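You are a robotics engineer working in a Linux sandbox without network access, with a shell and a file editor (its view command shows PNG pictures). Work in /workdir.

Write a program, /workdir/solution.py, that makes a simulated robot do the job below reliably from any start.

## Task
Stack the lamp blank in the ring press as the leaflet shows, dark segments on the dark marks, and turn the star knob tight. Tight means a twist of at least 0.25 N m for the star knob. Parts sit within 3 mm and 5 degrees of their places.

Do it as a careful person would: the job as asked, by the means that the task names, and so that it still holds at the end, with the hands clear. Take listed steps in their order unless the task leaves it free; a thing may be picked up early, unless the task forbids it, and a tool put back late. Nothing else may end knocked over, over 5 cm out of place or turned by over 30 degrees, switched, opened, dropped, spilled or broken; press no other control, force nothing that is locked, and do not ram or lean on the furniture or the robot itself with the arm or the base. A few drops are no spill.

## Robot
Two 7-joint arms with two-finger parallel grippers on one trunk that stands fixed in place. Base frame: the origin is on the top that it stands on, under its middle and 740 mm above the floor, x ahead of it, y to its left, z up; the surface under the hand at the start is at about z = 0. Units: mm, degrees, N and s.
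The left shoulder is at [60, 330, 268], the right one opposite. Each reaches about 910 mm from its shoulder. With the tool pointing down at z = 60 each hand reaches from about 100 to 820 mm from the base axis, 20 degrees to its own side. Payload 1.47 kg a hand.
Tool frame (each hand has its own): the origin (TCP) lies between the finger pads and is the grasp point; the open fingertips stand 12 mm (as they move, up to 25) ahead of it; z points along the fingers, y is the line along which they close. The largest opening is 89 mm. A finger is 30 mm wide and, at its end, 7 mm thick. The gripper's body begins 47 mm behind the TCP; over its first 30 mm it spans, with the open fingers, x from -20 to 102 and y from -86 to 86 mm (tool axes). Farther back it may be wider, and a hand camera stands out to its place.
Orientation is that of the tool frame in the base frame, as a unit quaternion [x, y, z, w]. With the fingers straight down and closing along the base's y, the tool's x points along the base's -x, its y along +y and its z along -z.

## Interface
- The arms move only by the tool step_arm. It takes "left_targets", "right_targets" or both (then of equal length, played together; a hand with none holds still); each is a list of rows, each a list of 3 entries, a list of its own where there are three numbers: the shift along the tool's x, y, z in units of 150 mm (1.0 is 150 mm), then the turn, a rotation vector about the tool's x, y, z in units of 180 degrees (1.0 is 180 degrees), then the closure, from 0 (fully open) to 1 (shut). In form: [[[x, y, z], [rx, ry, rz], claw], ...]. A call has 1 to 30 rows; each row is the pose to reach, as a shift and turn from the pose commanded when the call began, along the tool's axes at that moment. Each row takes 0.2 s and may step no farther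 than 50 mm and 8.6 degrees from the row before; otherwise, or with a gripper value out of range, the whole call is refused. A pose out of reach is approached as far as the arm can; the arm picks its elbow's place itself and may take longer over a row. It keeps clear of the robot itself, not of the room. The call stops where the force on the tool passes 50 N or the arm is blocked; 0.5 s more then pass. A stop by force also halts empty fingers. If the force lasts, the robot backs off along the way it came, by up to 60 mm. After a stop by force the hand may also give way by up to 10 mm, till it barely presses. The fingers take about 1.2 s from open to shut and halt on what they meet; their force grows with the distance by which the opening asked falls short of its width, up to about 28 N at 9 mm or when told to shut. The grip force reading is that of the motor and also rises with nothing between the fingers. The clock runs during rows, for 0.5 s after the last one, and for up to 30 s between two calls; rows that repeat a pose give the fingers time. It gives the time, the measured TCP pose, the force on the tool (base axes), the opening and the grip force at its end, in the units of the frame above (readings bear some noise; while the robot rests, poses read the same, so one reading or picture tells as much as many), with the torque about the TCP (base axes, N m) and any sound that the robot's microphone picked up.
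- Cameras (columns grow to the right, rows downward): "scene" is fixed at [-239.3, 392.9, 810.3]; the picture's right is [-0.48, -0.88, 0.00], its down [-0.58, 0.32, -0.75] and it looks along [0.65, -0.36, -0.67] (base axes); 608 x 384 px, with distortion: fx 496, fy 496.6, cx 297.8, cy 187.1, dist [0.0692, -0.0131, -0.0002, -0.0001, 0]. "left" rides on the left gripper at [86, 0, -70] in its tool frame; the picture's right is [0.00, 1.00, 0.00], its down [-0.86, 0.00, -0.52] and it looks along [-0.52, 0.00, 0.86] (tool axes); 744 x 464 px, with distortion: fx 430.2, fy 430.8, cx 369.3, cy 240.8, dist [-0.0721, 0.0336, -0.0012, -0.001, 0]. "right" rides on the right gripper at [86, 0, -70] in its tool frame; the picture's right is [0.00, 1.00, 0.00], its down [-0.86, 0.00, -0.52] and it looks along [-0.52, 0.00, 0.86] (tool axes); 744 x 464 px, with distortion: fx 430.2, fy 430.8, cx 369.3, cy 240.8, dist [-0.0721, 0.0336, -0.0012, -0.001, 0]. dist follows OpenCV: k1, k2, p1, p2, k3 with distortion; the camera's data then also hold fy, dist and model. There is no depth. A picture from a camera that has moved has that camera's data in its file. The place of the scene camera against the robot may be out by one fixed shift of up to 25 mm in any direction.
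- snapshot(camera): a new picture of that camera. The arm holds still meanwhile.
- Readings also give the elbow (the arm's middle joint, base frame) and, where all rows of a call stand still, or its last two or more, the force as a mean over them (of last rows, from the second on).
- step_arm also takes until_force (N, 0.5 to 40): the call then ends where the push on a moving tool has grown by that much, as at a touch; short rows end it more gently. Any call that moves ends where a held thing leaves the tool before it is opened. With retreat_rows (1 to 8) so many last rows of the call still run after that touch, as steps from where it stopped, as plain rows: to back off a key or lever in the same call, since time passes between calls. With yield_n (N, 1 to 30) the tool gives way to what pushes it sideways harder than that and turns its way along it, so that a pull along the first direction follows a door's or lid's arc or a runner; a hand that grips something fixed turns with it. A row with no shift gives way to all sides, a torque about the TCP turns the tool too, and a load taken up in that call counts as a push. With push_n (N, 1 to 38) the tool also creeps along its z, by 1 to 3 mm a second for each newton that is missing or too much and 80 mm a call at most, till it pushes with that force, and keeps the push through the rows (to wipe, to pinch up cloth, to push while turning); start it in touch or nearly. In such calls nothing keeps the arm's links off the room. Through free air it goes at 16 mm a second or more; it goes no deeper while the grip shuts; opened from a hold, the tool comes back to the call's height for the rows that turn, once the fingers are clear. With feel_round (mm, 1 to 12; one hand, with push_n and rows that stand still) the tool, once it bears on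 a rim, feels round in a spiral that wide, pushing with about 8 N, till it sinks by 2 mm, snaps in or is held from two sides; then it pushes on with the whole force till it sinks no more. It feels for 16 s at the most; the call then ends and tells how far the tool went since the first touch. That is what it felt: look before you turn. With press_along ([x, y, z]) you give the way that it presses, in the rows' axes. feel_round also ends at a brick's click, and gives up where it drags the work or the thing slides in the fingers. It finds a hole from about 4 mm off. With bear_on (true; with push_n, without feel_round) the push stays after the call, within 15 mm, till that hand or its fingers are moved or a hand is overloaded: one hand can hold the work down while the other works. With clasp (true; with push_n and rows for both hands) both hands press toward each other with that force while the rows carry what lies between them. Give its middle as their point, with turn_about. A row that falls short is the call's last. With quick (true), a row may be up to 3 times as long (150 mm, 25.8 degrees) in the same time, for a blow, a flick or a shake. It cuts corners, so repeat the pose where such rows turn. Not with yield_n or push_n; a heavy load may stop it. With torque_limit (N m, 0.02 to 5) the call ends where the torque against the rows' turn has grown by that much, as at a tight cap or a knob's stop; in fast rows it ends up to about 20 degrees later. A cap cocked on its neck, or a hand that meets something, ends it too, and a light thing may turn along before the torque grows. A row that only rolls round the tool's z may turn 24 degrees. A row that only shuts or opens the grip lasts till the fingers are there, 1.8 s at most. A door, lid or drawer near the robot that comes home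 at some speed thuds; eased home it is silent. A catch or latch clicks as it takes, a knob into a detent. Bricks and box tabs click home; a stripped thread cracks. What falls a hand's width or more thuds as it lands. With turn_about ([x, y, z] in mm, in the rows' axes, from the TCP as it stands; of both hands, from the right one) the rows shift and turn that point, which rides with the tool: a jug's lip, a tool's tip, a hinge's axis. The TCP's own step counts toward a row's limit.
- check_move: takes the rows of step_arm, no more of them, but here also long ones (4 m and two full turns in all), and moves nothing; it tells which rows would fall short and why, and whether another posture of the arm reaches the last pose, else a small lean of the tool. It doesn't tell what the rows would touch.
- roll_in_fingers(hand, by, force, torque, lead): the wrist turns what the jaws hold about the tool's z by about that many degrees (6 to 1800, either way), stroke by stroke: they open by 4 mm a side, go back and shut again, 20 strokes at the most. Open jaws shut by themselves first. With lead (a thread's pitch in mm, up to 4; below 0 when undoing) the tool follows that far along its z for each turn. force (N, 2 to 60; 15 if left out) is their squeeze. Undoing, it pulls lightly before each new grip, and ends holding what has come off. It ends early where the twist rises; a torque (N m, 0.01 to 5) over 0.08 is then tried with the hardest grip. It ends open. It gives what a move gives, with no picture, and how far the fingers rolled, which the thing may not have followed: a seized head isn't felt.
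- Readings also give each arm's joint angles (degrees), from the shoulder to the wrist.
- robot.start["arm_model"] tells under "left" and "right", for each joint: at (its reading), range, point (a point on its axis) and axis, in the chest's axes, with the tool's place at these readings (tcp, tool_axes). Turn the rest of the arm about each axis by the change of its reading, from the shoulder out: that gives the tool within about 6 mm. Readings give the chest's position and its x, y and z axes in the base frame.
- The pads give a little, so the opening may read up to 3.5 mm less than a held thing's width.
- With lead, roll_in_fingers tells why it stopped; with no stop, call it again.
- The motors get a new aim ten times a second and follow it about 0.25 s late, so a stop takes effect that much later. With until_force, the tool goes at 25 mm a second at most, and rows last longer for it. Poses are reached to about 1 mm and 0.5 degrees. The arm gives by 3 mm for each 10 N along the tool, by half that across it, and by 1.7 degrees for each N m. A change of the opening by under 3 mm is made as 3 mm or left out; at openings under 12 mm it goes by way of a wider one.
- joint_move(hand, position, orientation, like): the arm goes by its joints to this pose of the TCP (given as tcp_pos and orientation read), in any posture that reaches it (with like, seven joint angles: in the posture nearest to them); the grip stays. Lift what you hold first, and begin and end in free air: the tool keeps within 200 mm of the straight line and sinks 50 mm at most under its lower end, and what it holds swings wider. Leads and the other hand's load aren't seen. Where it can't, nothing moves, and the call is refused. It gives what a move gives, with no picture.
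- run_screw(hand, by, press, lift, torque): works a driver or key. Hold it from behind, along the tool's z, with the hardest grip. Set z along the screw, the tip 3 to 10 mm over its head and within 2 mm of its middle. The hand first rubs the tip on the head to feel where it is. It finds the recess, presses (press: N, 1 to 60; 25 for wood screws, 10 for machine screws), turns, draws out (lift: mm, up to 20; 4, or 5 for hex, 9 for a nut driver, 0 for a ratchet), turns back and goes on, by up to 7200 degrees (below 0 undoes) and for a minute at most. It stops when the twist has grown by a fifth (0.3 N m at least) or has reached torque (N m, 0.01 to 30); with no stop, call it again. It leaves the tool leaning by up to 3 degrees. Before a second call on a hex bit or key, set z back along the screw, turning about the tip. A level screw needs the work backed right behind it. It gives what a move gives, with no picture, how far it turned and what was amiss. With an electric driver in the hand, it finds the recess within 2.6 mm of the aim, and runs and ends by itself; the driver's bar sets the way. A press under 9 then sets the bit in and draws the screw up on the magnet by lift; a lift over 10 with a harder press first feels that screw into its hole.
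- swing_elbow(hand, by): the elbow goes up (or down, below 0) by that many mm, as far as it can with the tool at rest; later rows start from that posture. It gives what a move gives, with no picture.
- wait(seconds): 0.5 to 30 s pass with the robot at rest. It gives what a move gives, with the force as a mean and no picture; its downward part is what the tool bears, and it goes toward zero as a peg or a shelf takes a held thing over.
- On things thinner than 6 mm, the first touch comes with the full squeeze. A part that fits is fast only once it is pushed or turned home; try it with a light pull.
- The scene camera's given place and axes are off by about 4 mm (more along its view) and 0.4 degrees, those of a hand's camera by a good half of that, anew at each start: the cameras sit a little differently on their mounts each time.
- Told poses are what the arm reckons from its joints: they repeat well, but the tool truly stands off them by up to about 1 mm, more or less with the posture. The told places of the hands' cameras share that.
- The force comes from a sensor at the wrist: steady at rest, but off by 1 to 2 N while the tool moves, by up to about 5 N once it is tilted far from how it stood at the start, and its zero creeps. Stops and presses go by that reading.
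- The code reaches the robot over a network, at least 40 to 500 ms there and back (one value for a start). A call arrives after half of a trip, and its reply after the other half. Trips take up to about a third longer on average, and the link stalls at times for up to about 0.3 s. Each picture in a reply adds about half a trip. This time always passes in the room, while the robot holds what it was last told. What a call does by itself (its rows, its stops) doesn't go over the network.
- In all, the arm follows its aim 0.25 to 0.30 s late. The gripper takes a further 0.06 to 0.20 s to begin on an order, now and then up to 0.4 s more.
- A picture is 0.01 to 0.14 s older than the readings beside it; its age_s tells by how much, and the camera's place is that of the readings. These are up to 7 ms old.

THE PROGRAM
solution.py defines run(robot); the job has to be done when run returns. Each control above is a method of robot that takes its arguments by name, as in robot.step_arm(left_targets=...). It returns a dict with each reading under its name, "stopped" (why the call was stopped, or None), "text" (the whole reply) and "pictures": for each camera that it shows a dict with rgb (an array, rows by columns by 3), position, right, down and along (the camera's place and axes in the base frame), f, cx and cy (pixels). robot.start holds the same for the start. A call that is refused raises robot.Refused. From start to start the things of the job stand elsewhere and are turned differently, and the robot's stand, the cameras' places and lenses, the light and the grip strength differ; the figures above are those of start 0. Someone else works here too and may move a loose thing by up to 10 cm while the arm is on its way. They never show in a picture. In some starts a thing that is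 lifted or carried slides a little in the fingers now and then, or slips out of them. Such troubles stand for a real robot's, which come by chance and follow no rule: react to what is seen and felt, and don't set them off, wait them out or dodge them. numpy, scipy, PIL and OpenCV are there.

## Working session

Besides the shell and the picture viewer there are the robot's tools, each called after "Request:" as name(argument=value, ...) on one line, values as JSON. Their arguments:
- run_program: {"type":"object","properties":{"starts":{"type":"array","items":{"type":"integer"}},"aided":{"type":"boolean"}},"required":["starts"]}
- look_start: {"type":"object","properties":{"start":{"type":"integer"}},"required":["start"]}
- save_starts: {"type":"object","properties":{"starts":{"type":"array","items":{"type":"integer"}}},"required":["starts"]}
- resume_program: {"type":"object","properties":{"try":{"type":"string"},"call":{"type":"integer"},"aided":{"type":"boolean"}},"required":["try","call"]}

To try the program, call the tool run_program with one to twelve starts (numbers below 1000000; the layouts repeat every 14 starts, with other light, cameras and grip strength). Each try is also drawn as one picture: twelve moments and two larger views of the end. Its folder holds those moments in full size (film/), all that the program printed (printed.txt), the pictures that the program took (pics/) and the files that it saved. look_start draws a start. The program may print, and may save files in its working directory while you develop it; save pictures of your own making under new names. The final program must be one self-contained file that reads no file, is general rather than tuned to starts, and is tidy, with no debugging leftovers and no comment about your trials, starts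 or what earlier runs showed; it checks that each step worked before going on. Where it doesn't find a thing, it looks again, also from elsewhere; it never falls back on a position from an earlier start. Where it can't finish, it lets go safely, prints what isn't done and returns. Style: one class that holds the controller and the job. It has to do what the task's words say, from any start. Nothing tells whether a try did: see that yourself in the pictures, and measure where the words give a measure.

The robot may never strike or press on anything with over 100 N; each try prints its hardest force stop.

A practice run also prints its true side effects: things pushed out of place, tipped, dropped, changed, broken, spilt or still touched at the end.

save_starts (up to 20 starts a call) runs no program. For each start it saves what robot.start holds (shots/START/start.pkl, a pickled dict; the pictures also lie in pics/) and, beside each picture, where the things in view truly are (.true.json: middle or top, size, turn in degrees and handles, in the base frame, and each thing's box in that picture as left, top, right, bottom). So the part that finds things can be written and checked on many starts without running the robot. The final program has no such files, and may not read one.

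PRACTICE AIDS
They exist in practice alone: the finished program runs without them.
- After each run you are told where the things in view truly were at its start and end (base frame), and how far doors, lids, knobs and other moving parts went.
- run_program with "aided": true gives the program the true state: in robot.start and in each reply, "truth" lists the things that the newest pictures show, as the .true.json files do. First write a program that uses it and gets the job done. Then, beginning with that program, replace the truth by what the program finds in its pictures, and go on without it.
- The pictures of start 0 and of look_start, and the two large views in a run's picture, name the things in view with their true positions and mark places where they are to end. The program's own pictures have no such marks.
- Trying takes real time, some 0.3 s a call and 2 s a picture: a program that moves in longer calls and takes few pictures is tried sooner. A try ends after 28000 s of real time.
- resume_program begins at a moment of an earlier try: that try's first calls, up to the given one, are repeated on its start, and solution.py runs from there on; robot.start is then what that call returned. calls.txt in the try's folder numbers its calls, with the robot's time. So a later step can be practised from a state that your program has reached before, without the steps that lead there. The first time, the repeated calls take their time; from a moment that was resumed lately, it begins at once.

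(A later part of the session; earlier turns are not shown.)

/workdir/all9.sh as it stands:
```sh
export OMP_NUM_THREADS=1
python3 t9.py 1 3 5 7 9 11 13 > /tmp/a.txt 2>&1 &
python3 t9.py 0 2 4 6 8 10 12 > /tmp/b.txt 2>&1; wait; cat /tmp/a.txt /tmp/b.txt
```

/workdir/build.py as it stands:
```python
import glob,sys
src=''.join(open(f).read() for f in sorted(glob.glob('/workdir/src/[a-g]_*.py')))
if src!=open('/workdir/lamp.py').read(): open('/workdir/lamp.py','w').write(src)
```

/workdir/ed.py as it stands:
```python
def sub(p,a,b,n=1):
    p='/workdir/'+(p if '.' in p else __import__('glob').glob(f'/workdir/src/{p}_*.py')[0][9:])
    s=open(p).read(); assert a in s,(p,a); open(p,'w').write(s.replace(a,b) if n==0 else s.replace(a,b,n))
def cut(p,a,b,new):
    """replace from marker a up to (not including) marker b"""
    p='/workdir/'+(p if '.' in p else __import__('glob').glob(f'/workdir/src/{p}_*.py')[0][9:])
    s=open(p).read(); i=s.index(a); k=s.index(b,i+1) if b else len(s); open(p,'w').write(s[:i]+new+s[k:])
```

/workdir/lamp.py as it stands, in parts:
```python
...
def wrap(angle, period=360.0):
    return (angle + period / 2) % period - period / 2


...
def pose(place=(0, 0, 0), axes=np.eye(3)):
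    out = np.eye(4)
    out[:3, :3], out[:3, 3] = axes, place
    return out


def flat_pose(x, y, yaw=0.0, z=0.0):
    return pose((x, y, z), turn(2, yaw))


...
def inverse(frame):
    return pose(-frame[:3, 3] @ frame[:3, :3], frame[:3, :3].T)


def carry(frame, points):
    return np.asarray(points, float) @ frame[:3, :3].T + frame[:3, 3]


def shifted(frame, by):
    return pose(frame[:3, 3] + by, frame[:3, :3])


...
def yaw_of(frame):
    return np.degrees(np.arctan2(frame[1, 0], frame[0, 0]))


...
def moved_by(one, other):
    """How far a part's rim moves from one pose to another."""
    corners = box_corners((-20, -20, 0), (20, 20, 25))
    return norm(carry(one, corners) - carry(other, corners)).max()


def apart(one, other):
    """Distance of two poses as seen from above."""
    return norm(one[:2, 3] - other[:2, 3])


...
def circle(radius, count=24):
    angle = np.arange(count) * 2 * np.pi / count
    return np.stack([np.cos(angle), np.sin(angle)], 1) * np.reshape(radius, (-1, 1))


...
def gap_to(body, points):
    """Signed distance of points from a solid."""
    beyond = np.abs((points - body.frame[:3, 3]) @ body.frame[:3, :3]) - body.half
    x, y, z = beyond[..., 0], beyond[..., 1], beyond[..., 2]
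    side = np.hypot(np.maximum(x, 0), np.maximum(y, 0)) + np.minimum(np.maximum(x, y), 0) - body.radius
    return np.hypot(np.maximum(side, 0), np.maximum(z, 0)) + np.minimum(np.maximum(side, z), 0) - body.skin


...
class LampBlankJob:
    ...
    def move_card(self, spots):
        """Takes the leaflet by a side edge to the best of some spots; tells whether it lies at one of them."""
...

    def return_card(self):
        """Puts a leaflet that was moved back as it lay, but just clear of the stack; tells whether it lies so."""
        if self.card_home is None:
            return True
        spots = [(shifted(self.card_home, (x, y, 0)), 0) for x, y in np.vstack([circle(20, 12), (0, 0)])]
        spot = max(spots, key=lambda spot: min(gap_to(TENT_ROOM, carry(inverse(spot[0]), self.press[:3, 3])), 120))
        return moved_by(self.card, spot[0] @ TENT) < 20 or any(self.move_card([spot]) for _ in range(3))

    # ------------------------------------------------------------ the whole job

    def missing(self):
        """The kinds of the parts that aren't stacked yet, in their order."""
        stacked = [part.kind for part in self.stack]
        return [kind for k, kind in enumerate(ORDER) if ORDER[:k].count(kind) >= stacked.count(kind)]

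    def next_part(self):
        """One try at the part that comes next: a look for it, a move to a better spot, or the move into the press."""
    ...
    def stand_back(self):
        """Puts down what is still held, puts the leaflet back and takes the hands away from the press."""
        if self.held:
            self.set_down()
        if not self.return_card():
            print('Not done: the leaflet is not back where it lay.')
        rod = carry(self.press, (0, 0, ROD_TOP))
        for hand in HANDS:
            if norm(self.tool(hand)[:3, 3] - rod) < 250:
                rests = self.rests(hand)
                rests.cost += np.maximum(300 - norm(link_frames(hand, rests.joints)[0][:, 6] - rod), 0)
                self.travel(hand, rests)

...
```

```bash
cd /workdir; sed -n 852,917p runs/049_start157/log.txt | cut -c1-200; grep -n "TENT\b\|TENT_ROOM" src/*.py | head -20; sed -n '/^def card_solids/,/^def /p' src/a_geo.py
```

```text
  #547 t1020 joint l  dq2 p[434.1 120.8 218.4] F[-0.2  0.1  0.2] M[-3. -1. -1.] op49.6 g0.0  
  #548 t1022 joint l  dq2 p[519.2  69.5 190.5] F[ 0.3 -0.4  0.4] M[ 4.  7. -2.] op49.6 g0.1  
  #549 t1023 joint l  dq2 p[579.2  35.9 181.6] F[ 0.  -0.9  0. ] M[ 9.  5. -2.] op49.6 g0.0  
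  #550 t1024 joint l  dq0 p[700.6  22.  165.6] F[ 0.6 -0.6 -0.1] M[ 3.  8. -5.] op49.6 g0.1  
  #551 t1025 joint l  dq1 p[707.4  23.  165.9] F[ 0.3 -0.7 -0.1] M[ 4.  6. -1.] op49.6 g0.1  
  #552 t1027 joint l  dq0 p[751.    8.6 184.3] F[ 0.4 -0.6 -0.4] M[-3.  3. -3.] op49.6 g0.2  
  #553 t1031 step_ l 18 {'until_force': 5} p[775.1 -53.3 160.8] F[ 0.  -0.6 -0.4] M[-4.  1.  3.] op49.6 g0.1  
  #554 t1033 step_ l 1  p[775.5 -53.1 160.1] F[ 0.9 -0.8 -0.1] M[ 1. 19.  1.] op3.2 g18.5  
  #555 t1036 step_ l 13  p[776.  -52.8 223. ] F[ 0.2 -0.6 -3.3] M[46.  4.  1.] op3.2 g18.3  
  #556 t1038 joint l  dq1 p[716.2  66.  212.4] F[ 0.6 -0.5 -3.1] M[48.  5. -7.] op3.2 g18.2  
  #557 t1040 joint l  dq2 p[626.8 147.4 220.3] F[ 0.4 -0.9 -2.7] M[55.  6. -2.] op3.2 g18.7  
  #558 t1043 step_ l 14 {'until_force': 8.0} p[626.4 148.7 169.8] F[-2.1 -0.6  3. ] M[-15. -57. -22.] op3.6 g18.1  
  #559 t1046 step_ l 18 {'until_force': 4.0} p[626.9 149.5 162.6] F[ 0.8 -0.8 -0.4] M[ 18. -52.  -8.] op4.0 g19.6 STOP stopped in row 9 (left hand): the force on the tool changed by as much as was ask
 touch_down[left (626.6,148.4,157.0 y31.3 t109.0)] -> 5.57 [7s]
  #560 t1048 step_ l 1  p[626.1 150.2 160.9] F[ 0.5 -0.8 -0.2] M[-2.  4. -3.] op50.0 g0.0  
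  #561 t1050 step_ l 6  p[607.7 214.2 182.4] F[ 0.4 -1.3 -0.3] M[ 2.  4. -1.] op50.0 g0.0  
  #562 t1052 joint r  dq1 p[ 450.9 -198.6  477.8] F[0.2 0.3 0.5] M[-1.  2.  0.] op48.0 g0.1  
  #563 t1054 joint r  dq9 p[401.5 -30.9 469.9] F[ 0.3 -0.1  0.7] M[1. 7. 0.] op48.0 g0.0  
  #564 look right by look_from
  #565 t1059 joint r  dq1 p[ 479.5 -100.3  474.3] F[ 0.3 -0.1  0.8] M[1. 6. 1.] op48.0 g0.1  
  #566 t1062 joint r  dq4 p[ 543.2 -185.3  470.1] F[ 0.1 -0.1  0.7] M[2. 1. 0.] op48.0 g0.0  
  #567 look right by look_from
 find_card 2 (563.8,-37.4,0.3 y174.2 t0.4) was (534.4,-42.9,28.9 y174.6 t3.9) [678.5 -49.2  76. ] true [680.0, -49.0, 76.0] yaw-96 tilt99
 move_card[[[(529.3,-41.4,23.1 y174.7 t5.9) 0]]] -> False [37s]
  #568 t1065 step_ l 1  p[608.3 214.2 182.4] F[ 0.4 -0.7 -0.3] M[-2.  4. -4.] op50.0 g0.1  
  #569 t1066 joint l  dq1 p[610.1 214.1 161.7] F[ 0.3 -1.  -0.1] M[1. 4. 0.] op50.0 g0.0  
  #570 t1067 joint l  dq1 p[614.4 214.6 156.8] F[ 0.5 -0.8 -0.4] M[-3.  4. -4.] op50.0 g0.2  
  #571 t1068 joint l  dq1 p[628.4 215.7 164.4] F[ 0.1 -1.1 -0.3] M[-2.  3.  3.] op50.0 g0.0  
  #572 t1072 step_ l 18 {'until_force': 5} p[647.4 152.1 143.2] F[ 0.6 -0.8 -0.1] M[ 1.  5. -6.] op50.0 g0.1  
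  #573 t1074 step_ l 1  p[647.3 152.2 142.7] F[ 0.4 -0.6 -0.3] M[ 1.  9. -4.] op2.8 g18.3  
  #574 t1078 step_ l 13  p[647.8 152.4 206.2] F[ 0.5 -0.8 -3.4] M[46. -3. -4.] op3.2 g18.9  
  #575 t1079 joint l  dq2 p[626.2 149.  218.7] F[ 0.2 -0.4 -3.1] M[45. -1. -1.] op3.2 g18.3  
  #576 t1082 step_ l 13 {'until_force': 8.0} p[626.8 148.2 169.1] F[-0.2  0.5  0.4] M[-64. -53.   5.] op5.2 g19.5  
  #577 t1086 step_ l 17 {'until_force': 4.0} p[627.5 149.4 152.4] F[ 1.  -0.6  0.1] M[-33. -39.  33.] op5.6 g19.9 STOP stopped in row 17 (left hand): the force on the tool changed by as much as was as
 touch_down[left (626.6,148.4,157.0 y31.3 t109.0)] -> -4.63 [8s]
  #578 t1088 step_ l 1  p[626.6 149.8 153.4] F[ 0.3 -0.8 -0.3] M[-1.  3. -3.] op49.6 g0.2  
  #579 t1090 step_ l 6  p[609.4 213.2 175.5] F[ 0.4 -0.9 -0.4] M[-2.  3. -4.] op49.6 g0.1  
  #580 t1091 joint r  dq7 p[ 523.5 -183.9  463.3] F[ 0.4 -0.1  0.4] M[1. 8. 1.] op48.0 g0.0  
  #581 look right by look_from
  #582 t1093 joint l  dq1 p[613.8 211.9 211.7] F[ 0.4 -0.7 -0.4] M[-3.  3. -4.] op49.6 g0.3  
  #583 t1095 joint l  dq2 p[567.9 149.9 394.2] F[ 0.2 -0.8 -0.2] M[ 5.  5. -3.] op49.6 g0.0  
  #584 t1097 joint l  dq1 p[468.6  79.1 463.6] F[-0.1 -0.5 -0.3] M[ 5.  1. -1.] op49.6 g0.1  
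  #585 look left by look_from
 find_card 2 (571.5,-49.4,-3.7 y-178.1 t1.1) was (534.4,-45.0,22.2 y175.4 t5.4) [687.  -44.1  71.4] true [688.0, -44.0, 76.0] yaw-89 tilt99
 move_card[[[(529.3,-41.4,23.1 y174.7 t5.9) 0]]] -> False [31s]
  #586 t1100 step_ l 1  p[468.7  79.3 463.5] F[ 0.  -0.5 -0.2] M[ 5.  3. -1.] op49.6 g0.1  
  #587 t1102 joint l  dq4 p[560.7 132.7 414.4] F[ 0.4 -0.9 -0.2] M[ 7.  7. -5.] op49.6 g0.1  
  #588 t1104 joint l  dq1 p[621.3 193.7 314. ] F[ 0.5 -0.5 -0.7] M[-7.  4. -5.] op49.6 g0.0  
  #589 t1106 joint l  dq0 p[601.8 213.9 154.8] F[ 0.3 -0.8 -0.3] M[-2.  3. -1.] op49.6 g0.1  
  #590 t1110 step_ l 18 {'until_force': 5} p[630.7 152.1 135. ] F[ 0.4 -0.6 -0.7] M[-7.  1. -3.] op49.6 g0.0  
  #591 t1112 step_ l 1  p[632.  152.2 137.9] F[ 2.2 -0.4  4.2] M[ 16.  -6. -11.] op3.2 g18.1  
  #592 t1115 step_ l 12  p[628.1 152.8 195. ] F[ 0.3 -0.3 -3.3] M[50.  2.  0.] op3.2 g18.6  
  #593 t1117 joint l  dq2 p[626.5 148.8 218.5] F[ 0.1 -1.1 -3.5] M[52. -3.  1.] op2.8 g18.7  
  #594 t1120 step_ l 13 {'until_force': 8.0} p[626.9 148.4 169.4] F[-0.1 -0.2  0.2] M[-58. -54.   9.] op4.8 g19.3  
  #595 t1124 step_ l 17 {'until_force': 4.0} p[626.  149.9 148.9] F[-2.8  1.2  1.7] M[-62. -15.  23.] op7.6 g20.3  
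 touch_down[left (626.6,148.4,157.0 y31.3 t109.0)] -> -8.13 [8s]
  #596 t1127 step_ l 1  p[626.8 149.5 149.1] F[ 0.3 -0.9 -0.3] M[-2.  4. -2.] op50.0 g0.1  left hand out of reach, approached as far as the arm can: row 1 (row 1: the arm can't take that pose from thi
  #597 t1129 step_ l 6  p[607.5 212.8 169.1] F[ 0.5 -0.7 -0.6] M[-5.  3. -5.] op50.0 g0.1  
  #598 t1131 joint r  dq2 p[ 539.9 -185.6  457.5] F[ 0.3 -0.1  0.7] M[-1.  5.  0.] op48.0 g0.0  
  #599 look right by look_from
  #600 t1134 joint r  dq1 p[496.6 -60.8 452.8] F[ 0.2 -0.4  0.6] M[6. 4. 0.] op48.0 g0.0  
  #601 t1137 joint r  dq1 p[430.9  46.7 456.6] F[ 0.2 -0.2  0.5] M[4. 4. 0.] op48.0 g0.1  
  #602 look right by look_from
 find_card 2 (550.5,-48.8,16.7 y-178.4 t3.5) was (527.9,-40.2,16.1 y174.6 t6.2) [670.5 -45.4  84.5] true [672.0, -46.0, 84.0] yaw-88 tilt103
 move_card[[[(529.3,-41.4,23.1 y174.7 t5.9) 0]]] -> True [32s]
 return_card[] -> True [100s]
src/a_geo.py:319:TENT = pose((0, 0, 191), turn(1, 261))
src/a_geo.py:320:TENT_ROOM = solid(pose((-105, 0, 95)), (135, CARD_WIDTH / 2, 95))
src/e_plan.py:280:                                    turn(2, -end * lean) @ turn(0, 90 * end) @ turn(2, roll)), width=2.5, rest=TENT)
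src/f_job.py:417:                ways = [card_way(spot @ TENT @ grip.tool)[::-1] for spot, _ in spots]
src/f_job.py:430:            corners = points[:, None] + solid_corners(TENT_ROOM) @ turn(2, yaw).T
src/f_job.py:432:            room, cover = (gap_to(TENT_ROOM, (others - inside[:, None]) @ turn(2, yaw)) for others in (taken, self.places))
src/g_work.py:497:        return min(moved_by(self.card, spot @ TENT) for spot, _ in spots) < 20
src/g_work.py:503:        was = self.card @ inverse(TENT)
src/g_work.py:506:        view = self.look_aside(carry(was, TENT_ROOM.frame[:3, 3] * (1, 1, 0)), [], 400)
src/g_work.py:515:        spot = max(spots, key=lambda spot: min(gap_to(TENT_ROOM, carry(inverse(spot[0]), self.press[:3, 3])), 120))
src/g_work.py:516:        return moved_by(self.card, spot[0] @ TENT) < 20 or any(self.move_card([spot]) for _ in range(3))
def card_solids(frame):
    """The leaflet: a foot along its -x from the fold, which is its y axis, and a face that leans over the foot."""
    face = frame @ pose((0, 0, 7), turn(1, CARD_FOLD))
    return [solid(face @ pose((-CARD_FACE / 2, 0, 0)), (CARD_FACE / 2, CARD_WIDTH / 2, 3)),
            solid(frame @ pose((-CARD_FOOT / 2, 0, 1)), (CARD_FOOT / 2, CARD_WIDTH / 2, 2))]


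# The leaflet's pose where it lies pitched like a tent with its fold over the origin, and the room that it then takes.
TENT = pose((0, 0, 191), turn(1, 261))
TENT_ROOM = solid(pose((-105, 0, 95)), (135, CARD_WIDTH / 2, 95))

TRUNK = [post(0, 0, 46, 48), solid(pose((-10, 0, 78)), (82, 31, 34)),
         solid(pose((-77.5, 0, 410), turn(1, -14.5)), (0, 0, 335), 23), solid(pose((-170, 0, 800)), (80, 80, 80))]
PEDESTALS = {hand: [post(*SHOULDER[hand][:2], 65, 14), post(*SHOULDER[hand][:2], 49, 210),
                    solid(flat_pose(*SHOULDER[hand][:2] - (70, 0), z=35), (30, 25, 25))] for hand in HANDS}
FIXTURES = PEDESTALS['left'] + PEDESTALS['right'] + TRUNK
# The robot keeps its hands 20 mm off a hull round each pedestal.
HULLS = [post(*SHOULDER[hand][:2], radius, top, skin=14.8) for hand in HANDS for radius, top in ((61, 77), (49.5, 210))]
```

```bash
cd /workdir; ls runs/049_start157/ runs/049_start157/film; (bash all9.sh > all9.txt 2>&1 &) ; grep -h -i "leaflet" runs/049_start157/*.txt | grep -v "find_card" | head
```

```text
runs/049_start157/:
calls.txt
film
film.png
log.txt
looks
moves.txt
pics
printed.txt
solution.py
states

runs/049_start157/film:
00_0s.png
01_49s.png
02_90s.png
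03_130s.png
04_181s.png
05_257s.png
06_398s.png
07_551s.png
08_716s.png
09_842s.png
10_987s.png
11_1137s.png
```

View /workdir/runs/049_start157/film.png

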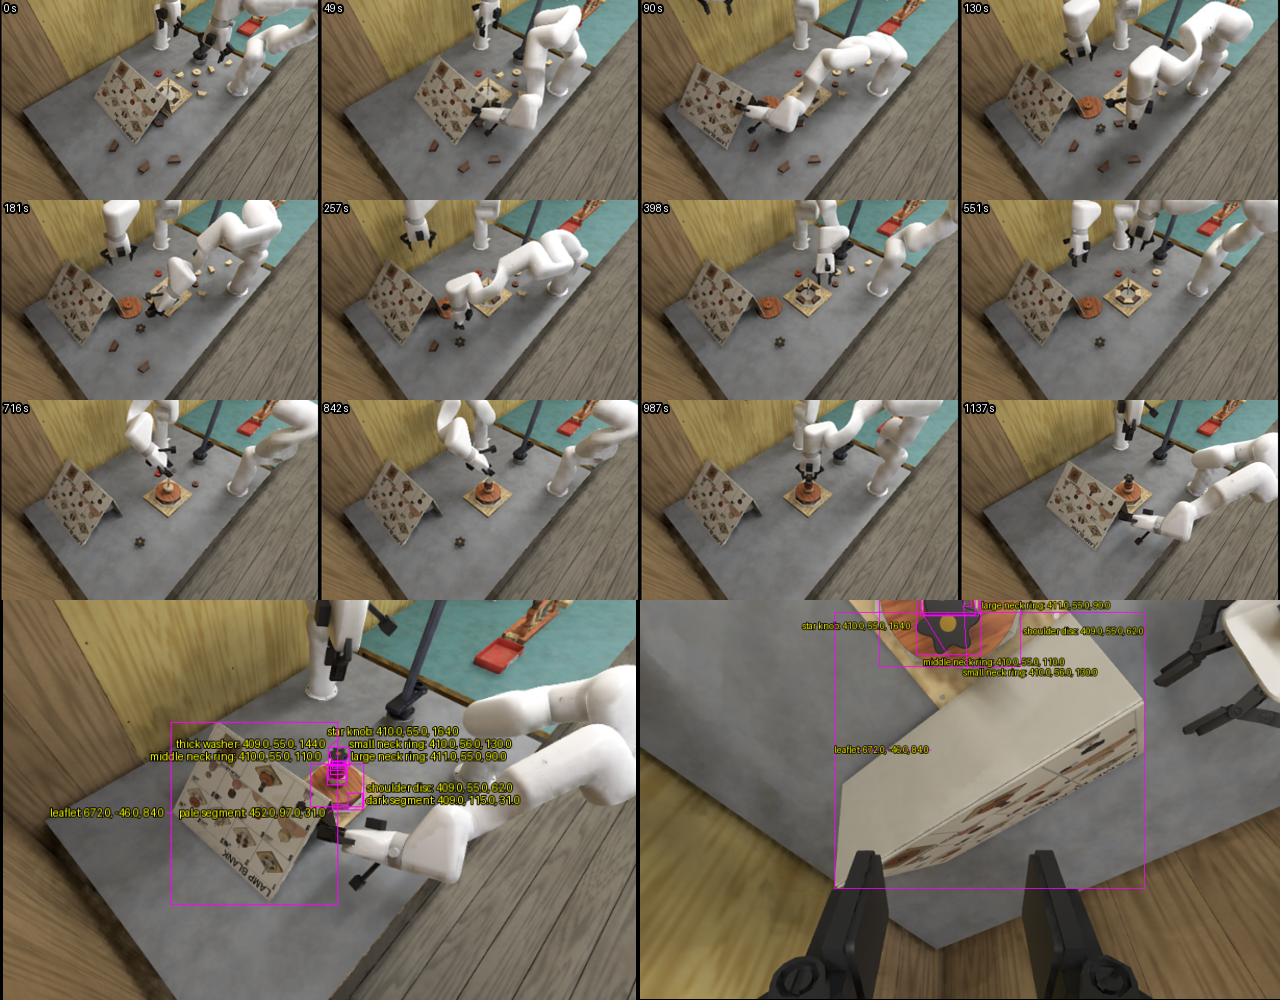

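```bash
cd /workdir; for f in $(grep -l return_card runs/*/log.txt); do n=$(grep -c "move_card" $f); [ $n -gt 0 ] && { echo == $f; grep -B22 "move_card\[\[\[" $f | grep "find_card\|touch_down\|move_card\|until_force': [48].0" | cut -c1-175; }; done
```

```text
== runs/037_start3/log.txt
  #509 t988 step_ l 13 {'until_force': 8.0} p[625.7 148.5 171.4] F[-1.4  0.1 -1.2] M[67. -2. 16.] op3.2 g21.3  
  #510 t992 step_ l 16 {'until_force': 4.0} p[625.9 148.2 156.3] F[-1.6 -0.1 -0.4] M[ 35. -21.  20.] op3.2 g21.6 STOP stopped in row 16 (left hand): the force on the tool chan
 touch_down[left (626.0,147.7,160.7 y49.0 t119.4)] -> -4.42 [8s]
 find_card 2 (537.4,-45.5,13.7 y175.0 t3.0) was (531.4,-41.1,19.6 y174.4 t4.2) [656.5 -55.   82.6] true [658.0, -54.0, 84.0] yaw-95 tilt103
 move_card[[[(530.6,-41.7,24.9 y174.7 t5.1) 0]]] -> True [45s]
== runs/038_start17/log.txt
  #499 t889 step_ l 13 {'until_force': 8.0} p[623.6 149.9 167.2] F[ 0.2 -0.4 -1.7] M[68.  3.  2.] op3.1 g24.6  
  #500 t892 step_ l 16 {'until_force': 4.0} p[624.2 150.3 154.1] F[-0.1 -0.3 -0.6] M[ 38. -22.   4.] op3.1 g25.5 STOP stopped in row 14 (left hand): the force on the tool chan
 touch_down[left (624.2,149.8,156.5 y49.3 t119.0)] -> -2.40 [9s]
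 find_card 2 None was (531.0,-41.0,19.5 y174.8 t4.4) None 
 move_card[[[(530.3,-41.3,22.1 y175.1 t5.1) 0]]] -> True [43s]
== runs/039_start87/log.txt
  #571 t1129 step_ l 13 {'until_force': 8.0} p[622.7 150.  167.5] F[-0.4 -0.3 -2.4] M[ 61. -10.   7.] op3.2 g25.4  
  #572 t1132 step_ l 16 {'until_force': 4.0} p[623.2 148.6 155.8] F[-0.7 -0.8 -1.4] M[ 22. -32.  12.] op3.2 g25.7 STOP stopped in row 13 (left hand): the force on the tool cha
 touch_down[left (622.9,149.5,156.7 y49.3 t119.1)] -> -0.91 [8s]
 find_card 2 None was (530.1,-42.9,21.3 y175.0 t4.5) None 
 move_card[[[(528.9,-41.2,21.8 y175.1 t5.1) 0]]] -> True [44s]
== runs/045_start115/log.txt
  #518 t1062 step_ l 13 {'until_force': 8.0} p[626.2 148.4 169.9] F[-1.9  0.3 -2.6] M[ 49. -16.  15.] op3.0 g25.9  
  #519 t1065 step_ l 17 {'until_force': 4.0} p[626.1 148.4 157.6] F[-1.9  0.6 -1.2] M[ 33. -39.  11.] op3.0 g25.3 STOP stopped in row 15 (left hand): the force on the tool cha
 touch_down[left (625.8,147.5,158.7 y48.8 t119.3)] -> -1.09 [9s]
 find_card 2 (535.1,-37.0,16.3 y173.2 t3.5) was (530.2,-41.0,22.1 y174.4 t4.8) [654.4 -51.4  84.1] true [655.0, -51.0, 84.0] yaw-96 tilt103
 move_card[[[(529.4,-41.8,23.5 y174.5 t5.2) 0]]] -> True [47s]
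== runs/047_start129/log.txt
  #504 t896 step_ l 13 {'until_force': 8.0} p[626.  150.  167.5] F[-1.2 -0.2 -2. ] M[62. -7. 17.] op3.2 g25.4  
  #505 t899 step_ l 16 {'until_force': 4.0} p[625.6 148.8 153.4] F[-1.1  0.  -1.3] M[ 34. -14.  16.] op3.2 g25.4 STOP stopped in row 15 (left hand): the force on the tool chan
 touch_down[left (625.8,149.0,156.5 y48.6 t118.9)] -> -3.07 [9s]
 find_card 2 (531.7,-41.9,16.5 y174.6 t3.6) was (530.0,-42.1,19.9 y174.4 t4.8) [651.3 -53.4  84.2] true [653.0, -53.0, 84.0] yaw-95 tilt103
 move_card[[[(530.2,-41.0,21.6 y174.5 t4.9) 0]]] -> True [43s]
== runs/048_start143/log.txt
  #503 t970 step_ l 14 {'until_force': 8.0} p[622.5 150.5 166.8] F[-2.   0.6  1.3] M[-61. -69.  25.] op6.8 g21.0  
  #504 t974 step_ l 16 {'until_force': 4.0} p[622.7 151.  147.7] F[-2.2  1.2  1.4] M[-59. -68.  29.] op8.8 g20.8  
 touch_down[left (623.4,149.8,155.7 y49.2 t119.1)] -> -7.99 [7s]
 find_card 2 (577.0,-30.5,17.6 y-176.8 t5.5) was (527.9,-40.6,14.6 y174.9 t5.2) [696.2 -18.1  85.9] true [696.0, -44.0, 76.0] yaw-85 tilt99
 move_card[[[(529.0,-40.9,21.0 y175.0 t5.1) 0]]] -> False [41s]
  #519 t1005 step_ l 13 {'until_force': 8.0} p[623.3 149.9 166.9] F[-2.   0.2 -0.3] M[ -2. -30.  16.] op4.1 g20.2  
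  #520 t1009 step_ l 17 {'until_force': 4.0} p[623.9 150.7 152.7] F[-1.6 -0.1  1.1] M[ -5. -18.  30.] op4.1 g20.1 STOP stopped in row 16 (left hand): the force on the tool cha
 touch_down[left (623.4,149.8,155.7 y31.3 t108.6)] -> -2.99 [7s]
 find_card 2 None was (529.0,-40.0,18.4 y175.0 t5.4) None 
 move_card[[[(529.0,-40.9,21.0 y175.0 t5.1) 0]]] -> True [27s]
== runs/049_start157/log.txt
  #558 t1043 step_ l 14 {'until_force': 8.0} p[626.4 148.7 169.8] F[-2.1 -0.6  3. ] M[-15. -57. -22.] op3.6 g18.1  
  #559 t1046 step_ l 18 {'until_force': 4.0} p[626.9 149.5 162.6] F[ 0.8 -0.8 -0.4] M[ 18. -52.  -8.] op4.0 g19.6 STOP stopped in row 9 (left hand): the force on the tool chan
 touch_down[left (626.6,148.4,157.0 y31.3 t109.0)] -> 5.57 [7s]
 find_card 2 (563.8,-37.4,0.3 y174.2 t0.4) was (534.4,-42.9,28.9 y174.6 t3.9) [678.5 -49.2  76. ] true [680.0, -49.0, 76.0] yaw-96 tilt99
 move_card[[[(529.3,-41.4,23.1 y174.7 t5.9) 0]]] -> False [37s]
  #576 t1082 step_ l 13 {'until_force': 8.0} p[626.8 148.2 169.1] F[-0.2  0.5  0.4] M[-64. -53.   5.] op5.2 g19.5  
  #577 t1086 step_ l 17 {'until_force': 4.0} p[627.5 149.4 152.4] F[ 1.  -0.6  0.1] M[-33. -39.  33.] op5.6 g19.9 STOP stopped in row 17 (left hand): the force on the tool cha
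 touch_down[left (626.6,148.4,157.0 y31.3 t109.0)] -> -4.63 [8s]
 find_card 2 (571.5,-49.4,-3.7 y-178.1 t1.1) was (534.4,-45.0,22.2 y175.4 t5.4) [687.  -44.1  71.4] true [688.0, -44.0, 76.0] yaw-89 tilt99
 move_card[[[(529.3,-41.4,23.1 y174.7 t5.9) 0]]] -> False [31s]
  #594 t1120 step_ l 13 {'until_force': 8.0} p[626.9 148.4 169.4] F[-0.1 -0.2  0.2] M[-58. -54.   9.] op4.8 g19.3  
  #595 t1124 step_ l 17 {'until_force': 4.0} p[626.  149.9 148.9] F[-2.8  1.2  1.7] M[-62. -15.  23.] op7.6 g20.3  
 touch_down[left (626.6,148.4,157.0 y31.3 t109.0)] -> -8.13 [8s]
 find_card 2 (550.5,-48.8,16.7 y-178.4 t3.5) was (527.9,-40.2,16.1 y174.6 t6.2) [670.5 -45.4  84.5] true [672.0, -46.0, 84.0] yaw-88 tilt103
 move_card[[[(529.3,-41.4,23.1 y174.7 t5.9) 0]]] -> True [32s]
== runs/049_start171/log.txt
  #516 t1007 step_ l 13 {'until_force': 8.0} p[623.8 149.5 167.3] F[-1.7  0.7 -3.7] M[ 35. -16.  21.] op3.2 g25.3  
  #517 t1010 step_ l 16 {'until_force': 4.0} p[624.1 149.2 157.5] F[-1.7  0.8 -2.1] M[ 39. -32.  20.] op3.2 g25.1 STOP stopped in row 11 (left hand): the force on the tool cha
 touch_down[left (624.5,149.0,156.5 y30.8 t108.4)] -> 1.05 [8s]
 find_card 2 (534.4,-37.5,17.3 y173.5 t3.4) was (530.4,-42.7,24.0 y174.8 t4.6) [653.7 -51.1  85.2] true [654.0, -52.0, 84.0] yaw-96 tilt103
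 move_card[[[(529.9,-41.9,22.1 y174.8 t4.9) 0]]] -> True [43s]
== runs/049_start185/log.txt
  #492 t1078 step_ l 13 {'until_force': 8.0} p[627.3 149.7 168.6] F[ 0.6 -0.2 -2.2] M[22. -4. -7.] op3.3 g25.5  
  #493 t1081 step_ l 17 {'until_force': 4.0} p[627.1 148.8 162.1] F[ 0.7 -0.7 -1.1] M[ -1. -30. -10.] op3.3 g26.0 STOP stopped in row 9 (left hand): the force on the tool chan
 touch_down[left (626.7,149.4,157.4 y31.0 t108.8)] -> 4.74 [6s]
 find_card 2 (545.7,-36.3,13.3 y175.2 t3.3) was (530.3,-40.3,26.9 y173.9 t4.6) [665.2 -45.6  81.6] true [667.0, -46.0, 84.0] yaw-95 tilt103
 move_card[[[(530.4,-40.1,22.2 y174.5 t5.2) 0]]] -> True [35s]
```

```bash
cd /workdir; cat > e4.py <<'E'
from ed import *
cut('g','    def return_card(self):','    # ------------------------------------------------------------ the whole job','''    def card_is_home(self):
        middle = pose((-CARD_FOOT / 2, 0, CARD_FACE * np.sin(np.radians(CARD_FOLD)) / 2))
        return self.card_home is None or moved_by(self.card @ middle, self.card_home @ TENT @ middle) < 38

    def return_card(self):
        """Puts a leaflet that was moved back as it lay, but just clear of the stack.
        It may sag in the fingers and land aside; the next try allows for that."""
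        spots = [shifted(self.card_home, (x, y, 0)) for x, y in np.vstack([circle(16, 12), (0, 0)])]
        aim = spot = max(spots, key=lambda spot: min(gap_to(TENT_ROOM, carry(inverse(spot), self.press[:3, 3])), 120))
        for _ in range(6):
            self.move_card([(aim, 0)])
            if self.card_is_home():
                break
            lies = self.card @ inverse(TENT)
            share = 0.6 * (apart(lies, aim) < 60)
            aim = shifted(spot, share * (aim - lies)[:3, 3] * (1, 1, 0)) @ flat_pose(0, 0, share * wrap(yaw_of(aim) - yaw_of(lies)))

''')
sub('g','''        if not self.return_card():
            print(''','''        if not self.card_is_home():
            self.return_card()
        if not self.card_is_home():
            print(''')
sub('g','''        return min(moved_by(self.card, spot @ TENT) for spot, _ in spots) < 20''','''        return min(moved_by(self.card, spot @ TENT) for spot, _ in spots) < 20''')
E
PYTHONPATH=.:$PYTHONPATH python3 e4.py; sleep 420; cat all9.txt
```

```text
1 100s 171 da:l36/30 c65 m10 4s | da*:r0/30 d54 c194 m15 13s | da*:r38/57 d43 c415 m7 8s | da:r36/30 c119 m11 Z[109, 109, 194, 249, 249, 183, 109, 137] | pa:r36/30 c92 m10 4s | pa*:l38/57 d43 c147 m11 5s | pa:r36/30 c224 m11
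3 51s 126 pa:l36/30 c42 m7 5s | pa:r36/30 c60 m26 Z[167, 239, 254, 276, 219, 109, 109, 109, 109, 130, 137] | pa*:r20/30 c155 m12 Z[104, 161, 194, 212, 203, 170, 127, 104, 96]
5 66s 137 da:r36/30 c55 m5 4s | da:r36/30 c55 m8 Z[-544, 169, 204, 198, 165, 137] | pa:r36/30 c41 m8 5s | pa*:r38/57 d43 c224 m12 14s
7 60s 112 da:l36/30 c44 m6 4s | da*:l-25/62 d154 c338 m7 13s | st*:l48/56 c76 m6 6s
9 56s 132 da*:l38/57 d43 c146 m10 | pa:r36/30 c41 m16 Z[109, 109, 201, 242, 206, 137] 5s | st*:l56/56 d30 c178 m15
11 63s 149 da*:l56/57 d122 c304 m21 | pa:l36/30 c31 m3 5s | pa:r36/30/9 c245 m20 | st*:r38/56 c101 m23
13 52s 119 pa:l36/30 c39 m5 5s | pa*:l38/62 d43 c140 m11 | st*:r38/56 c84 m6
0 52s 117 da:r55/30 d96 c185 m9 | da*:l38/57 d43 c143 m13 | pa:r36/30 c35 m10 Z[159, 229, 203, 137] 5s | pa:r36/30 c25 m7 4s | pa*:l38/57 d43 c200 m15 Z[102, 102, 132, 192, 209, 153, 102, 100, 94] 7s
2 124s 191 da:l36/30 c56 m5 4s | da*:r38/30 c149 m15 | pa:l36/30 c61 m8 5s | pa*:l38/30 c148 m19 11s | pa:l36/30 c41 m7 Z[109, 109, 109, 193, 176, 137] | pa*:l38/30 c105 m13 46s | pa:l36/30 c105 m18 4s | pa*:l38/30 c305 m10 5s | pa:l36/30 c170 m9 | sm:r50/42 c165 m14
4 51s 121 da*:l56/57 d70 c209 m8 | pa:l36/30 c43 m6 4s | pa:r36/30 c54 m10 Z[109, 162, 229, 137] | st*:r38/56 c75 m6
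6 41s 126 da:r36/30 c44 m9 Z[-393, 109, 227, 229, 208, 196, 137] | da:l45/30 c71 m7 Z[139, 205, 179, 233, 109, 137] | pa:r36/30 c28 m11 4s
8 46s 141 da:l36/30 c166 m14 Z[95, 113, 120, 150, 192, 232, 217, 196, 179, 137] | pa*:l48/62 d58 c159 m8 | pa*:r38/57 d43 c352 m7 | pa:l55/30 d96 c255 m13 | st:l0/56 c238 m10
10 50s 117 da*:l38/62 d43 c152 m12 | pa:r36/30 c39 m12 5s | pa:r36/30 c142 m10 Z[109, 109, 202, 181, 137]
12 48s 104 da:r36/30 c47 m6 4s | pa:l36/30 c24 m7 4s
```

```bash
cd /workdir; python3 build.py; grep -n "card_is_home\|def return_card" lamp.py; cat conf.json; cat solution.py; sed -n '/def card_is_home/,/the whole job/p' src/g_work.py
```

```text
2341:    def card_is_home(self):
2345:    def return_card(self):
2352:            if self.card_is_home():
2398:        if not self.card_is_home():
2400:        if not self.card_is_home():
{}
import sys; sys.path.insert(0,'/workdir')
from dev import run
    def card_is_home(self):
        middle = pose((-CARD_FOOT / 2, 0, CARD_FACE * np.sin(np.radians(CARD_FOLD)) / 2))
        return self.card_home is None or moved_by(self.card @ middle, self.card_home @ TENT @ middle) < 38

    def return_card(self):
        """Puts a leaflet that was moved back as it lay, but just clear of the stack.
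        It may sag in the fingers and land aside; the next try allows for that."""
        spots = [shifted(self.card_home, (x, y, 0)) for x, y in np.vstack([circle(16, 12), (0, 0)])]
        aim = spot = max(spots, key=lambda spot: min(gap_to(TENT_ROOM, carry(inverse(spot), self.press[:3, 3])), 120))
        for _ in range(6):
            self.move_card([(aim, 0)])
            if self.card_is_home():
                break
            lies = self.card @ inverse(TENT)
            share = 0.6 * (apart(lies, aim) < 60)
            aim = shifted(spot, share * (aim - lies)[:3, 3] * (1, 1, 0)) @ flat_pose(0, 0, share * wrap(yaw_of(aim) - yaw_of(lies)))

    # ------------------------------------------------------------ the whole job
```

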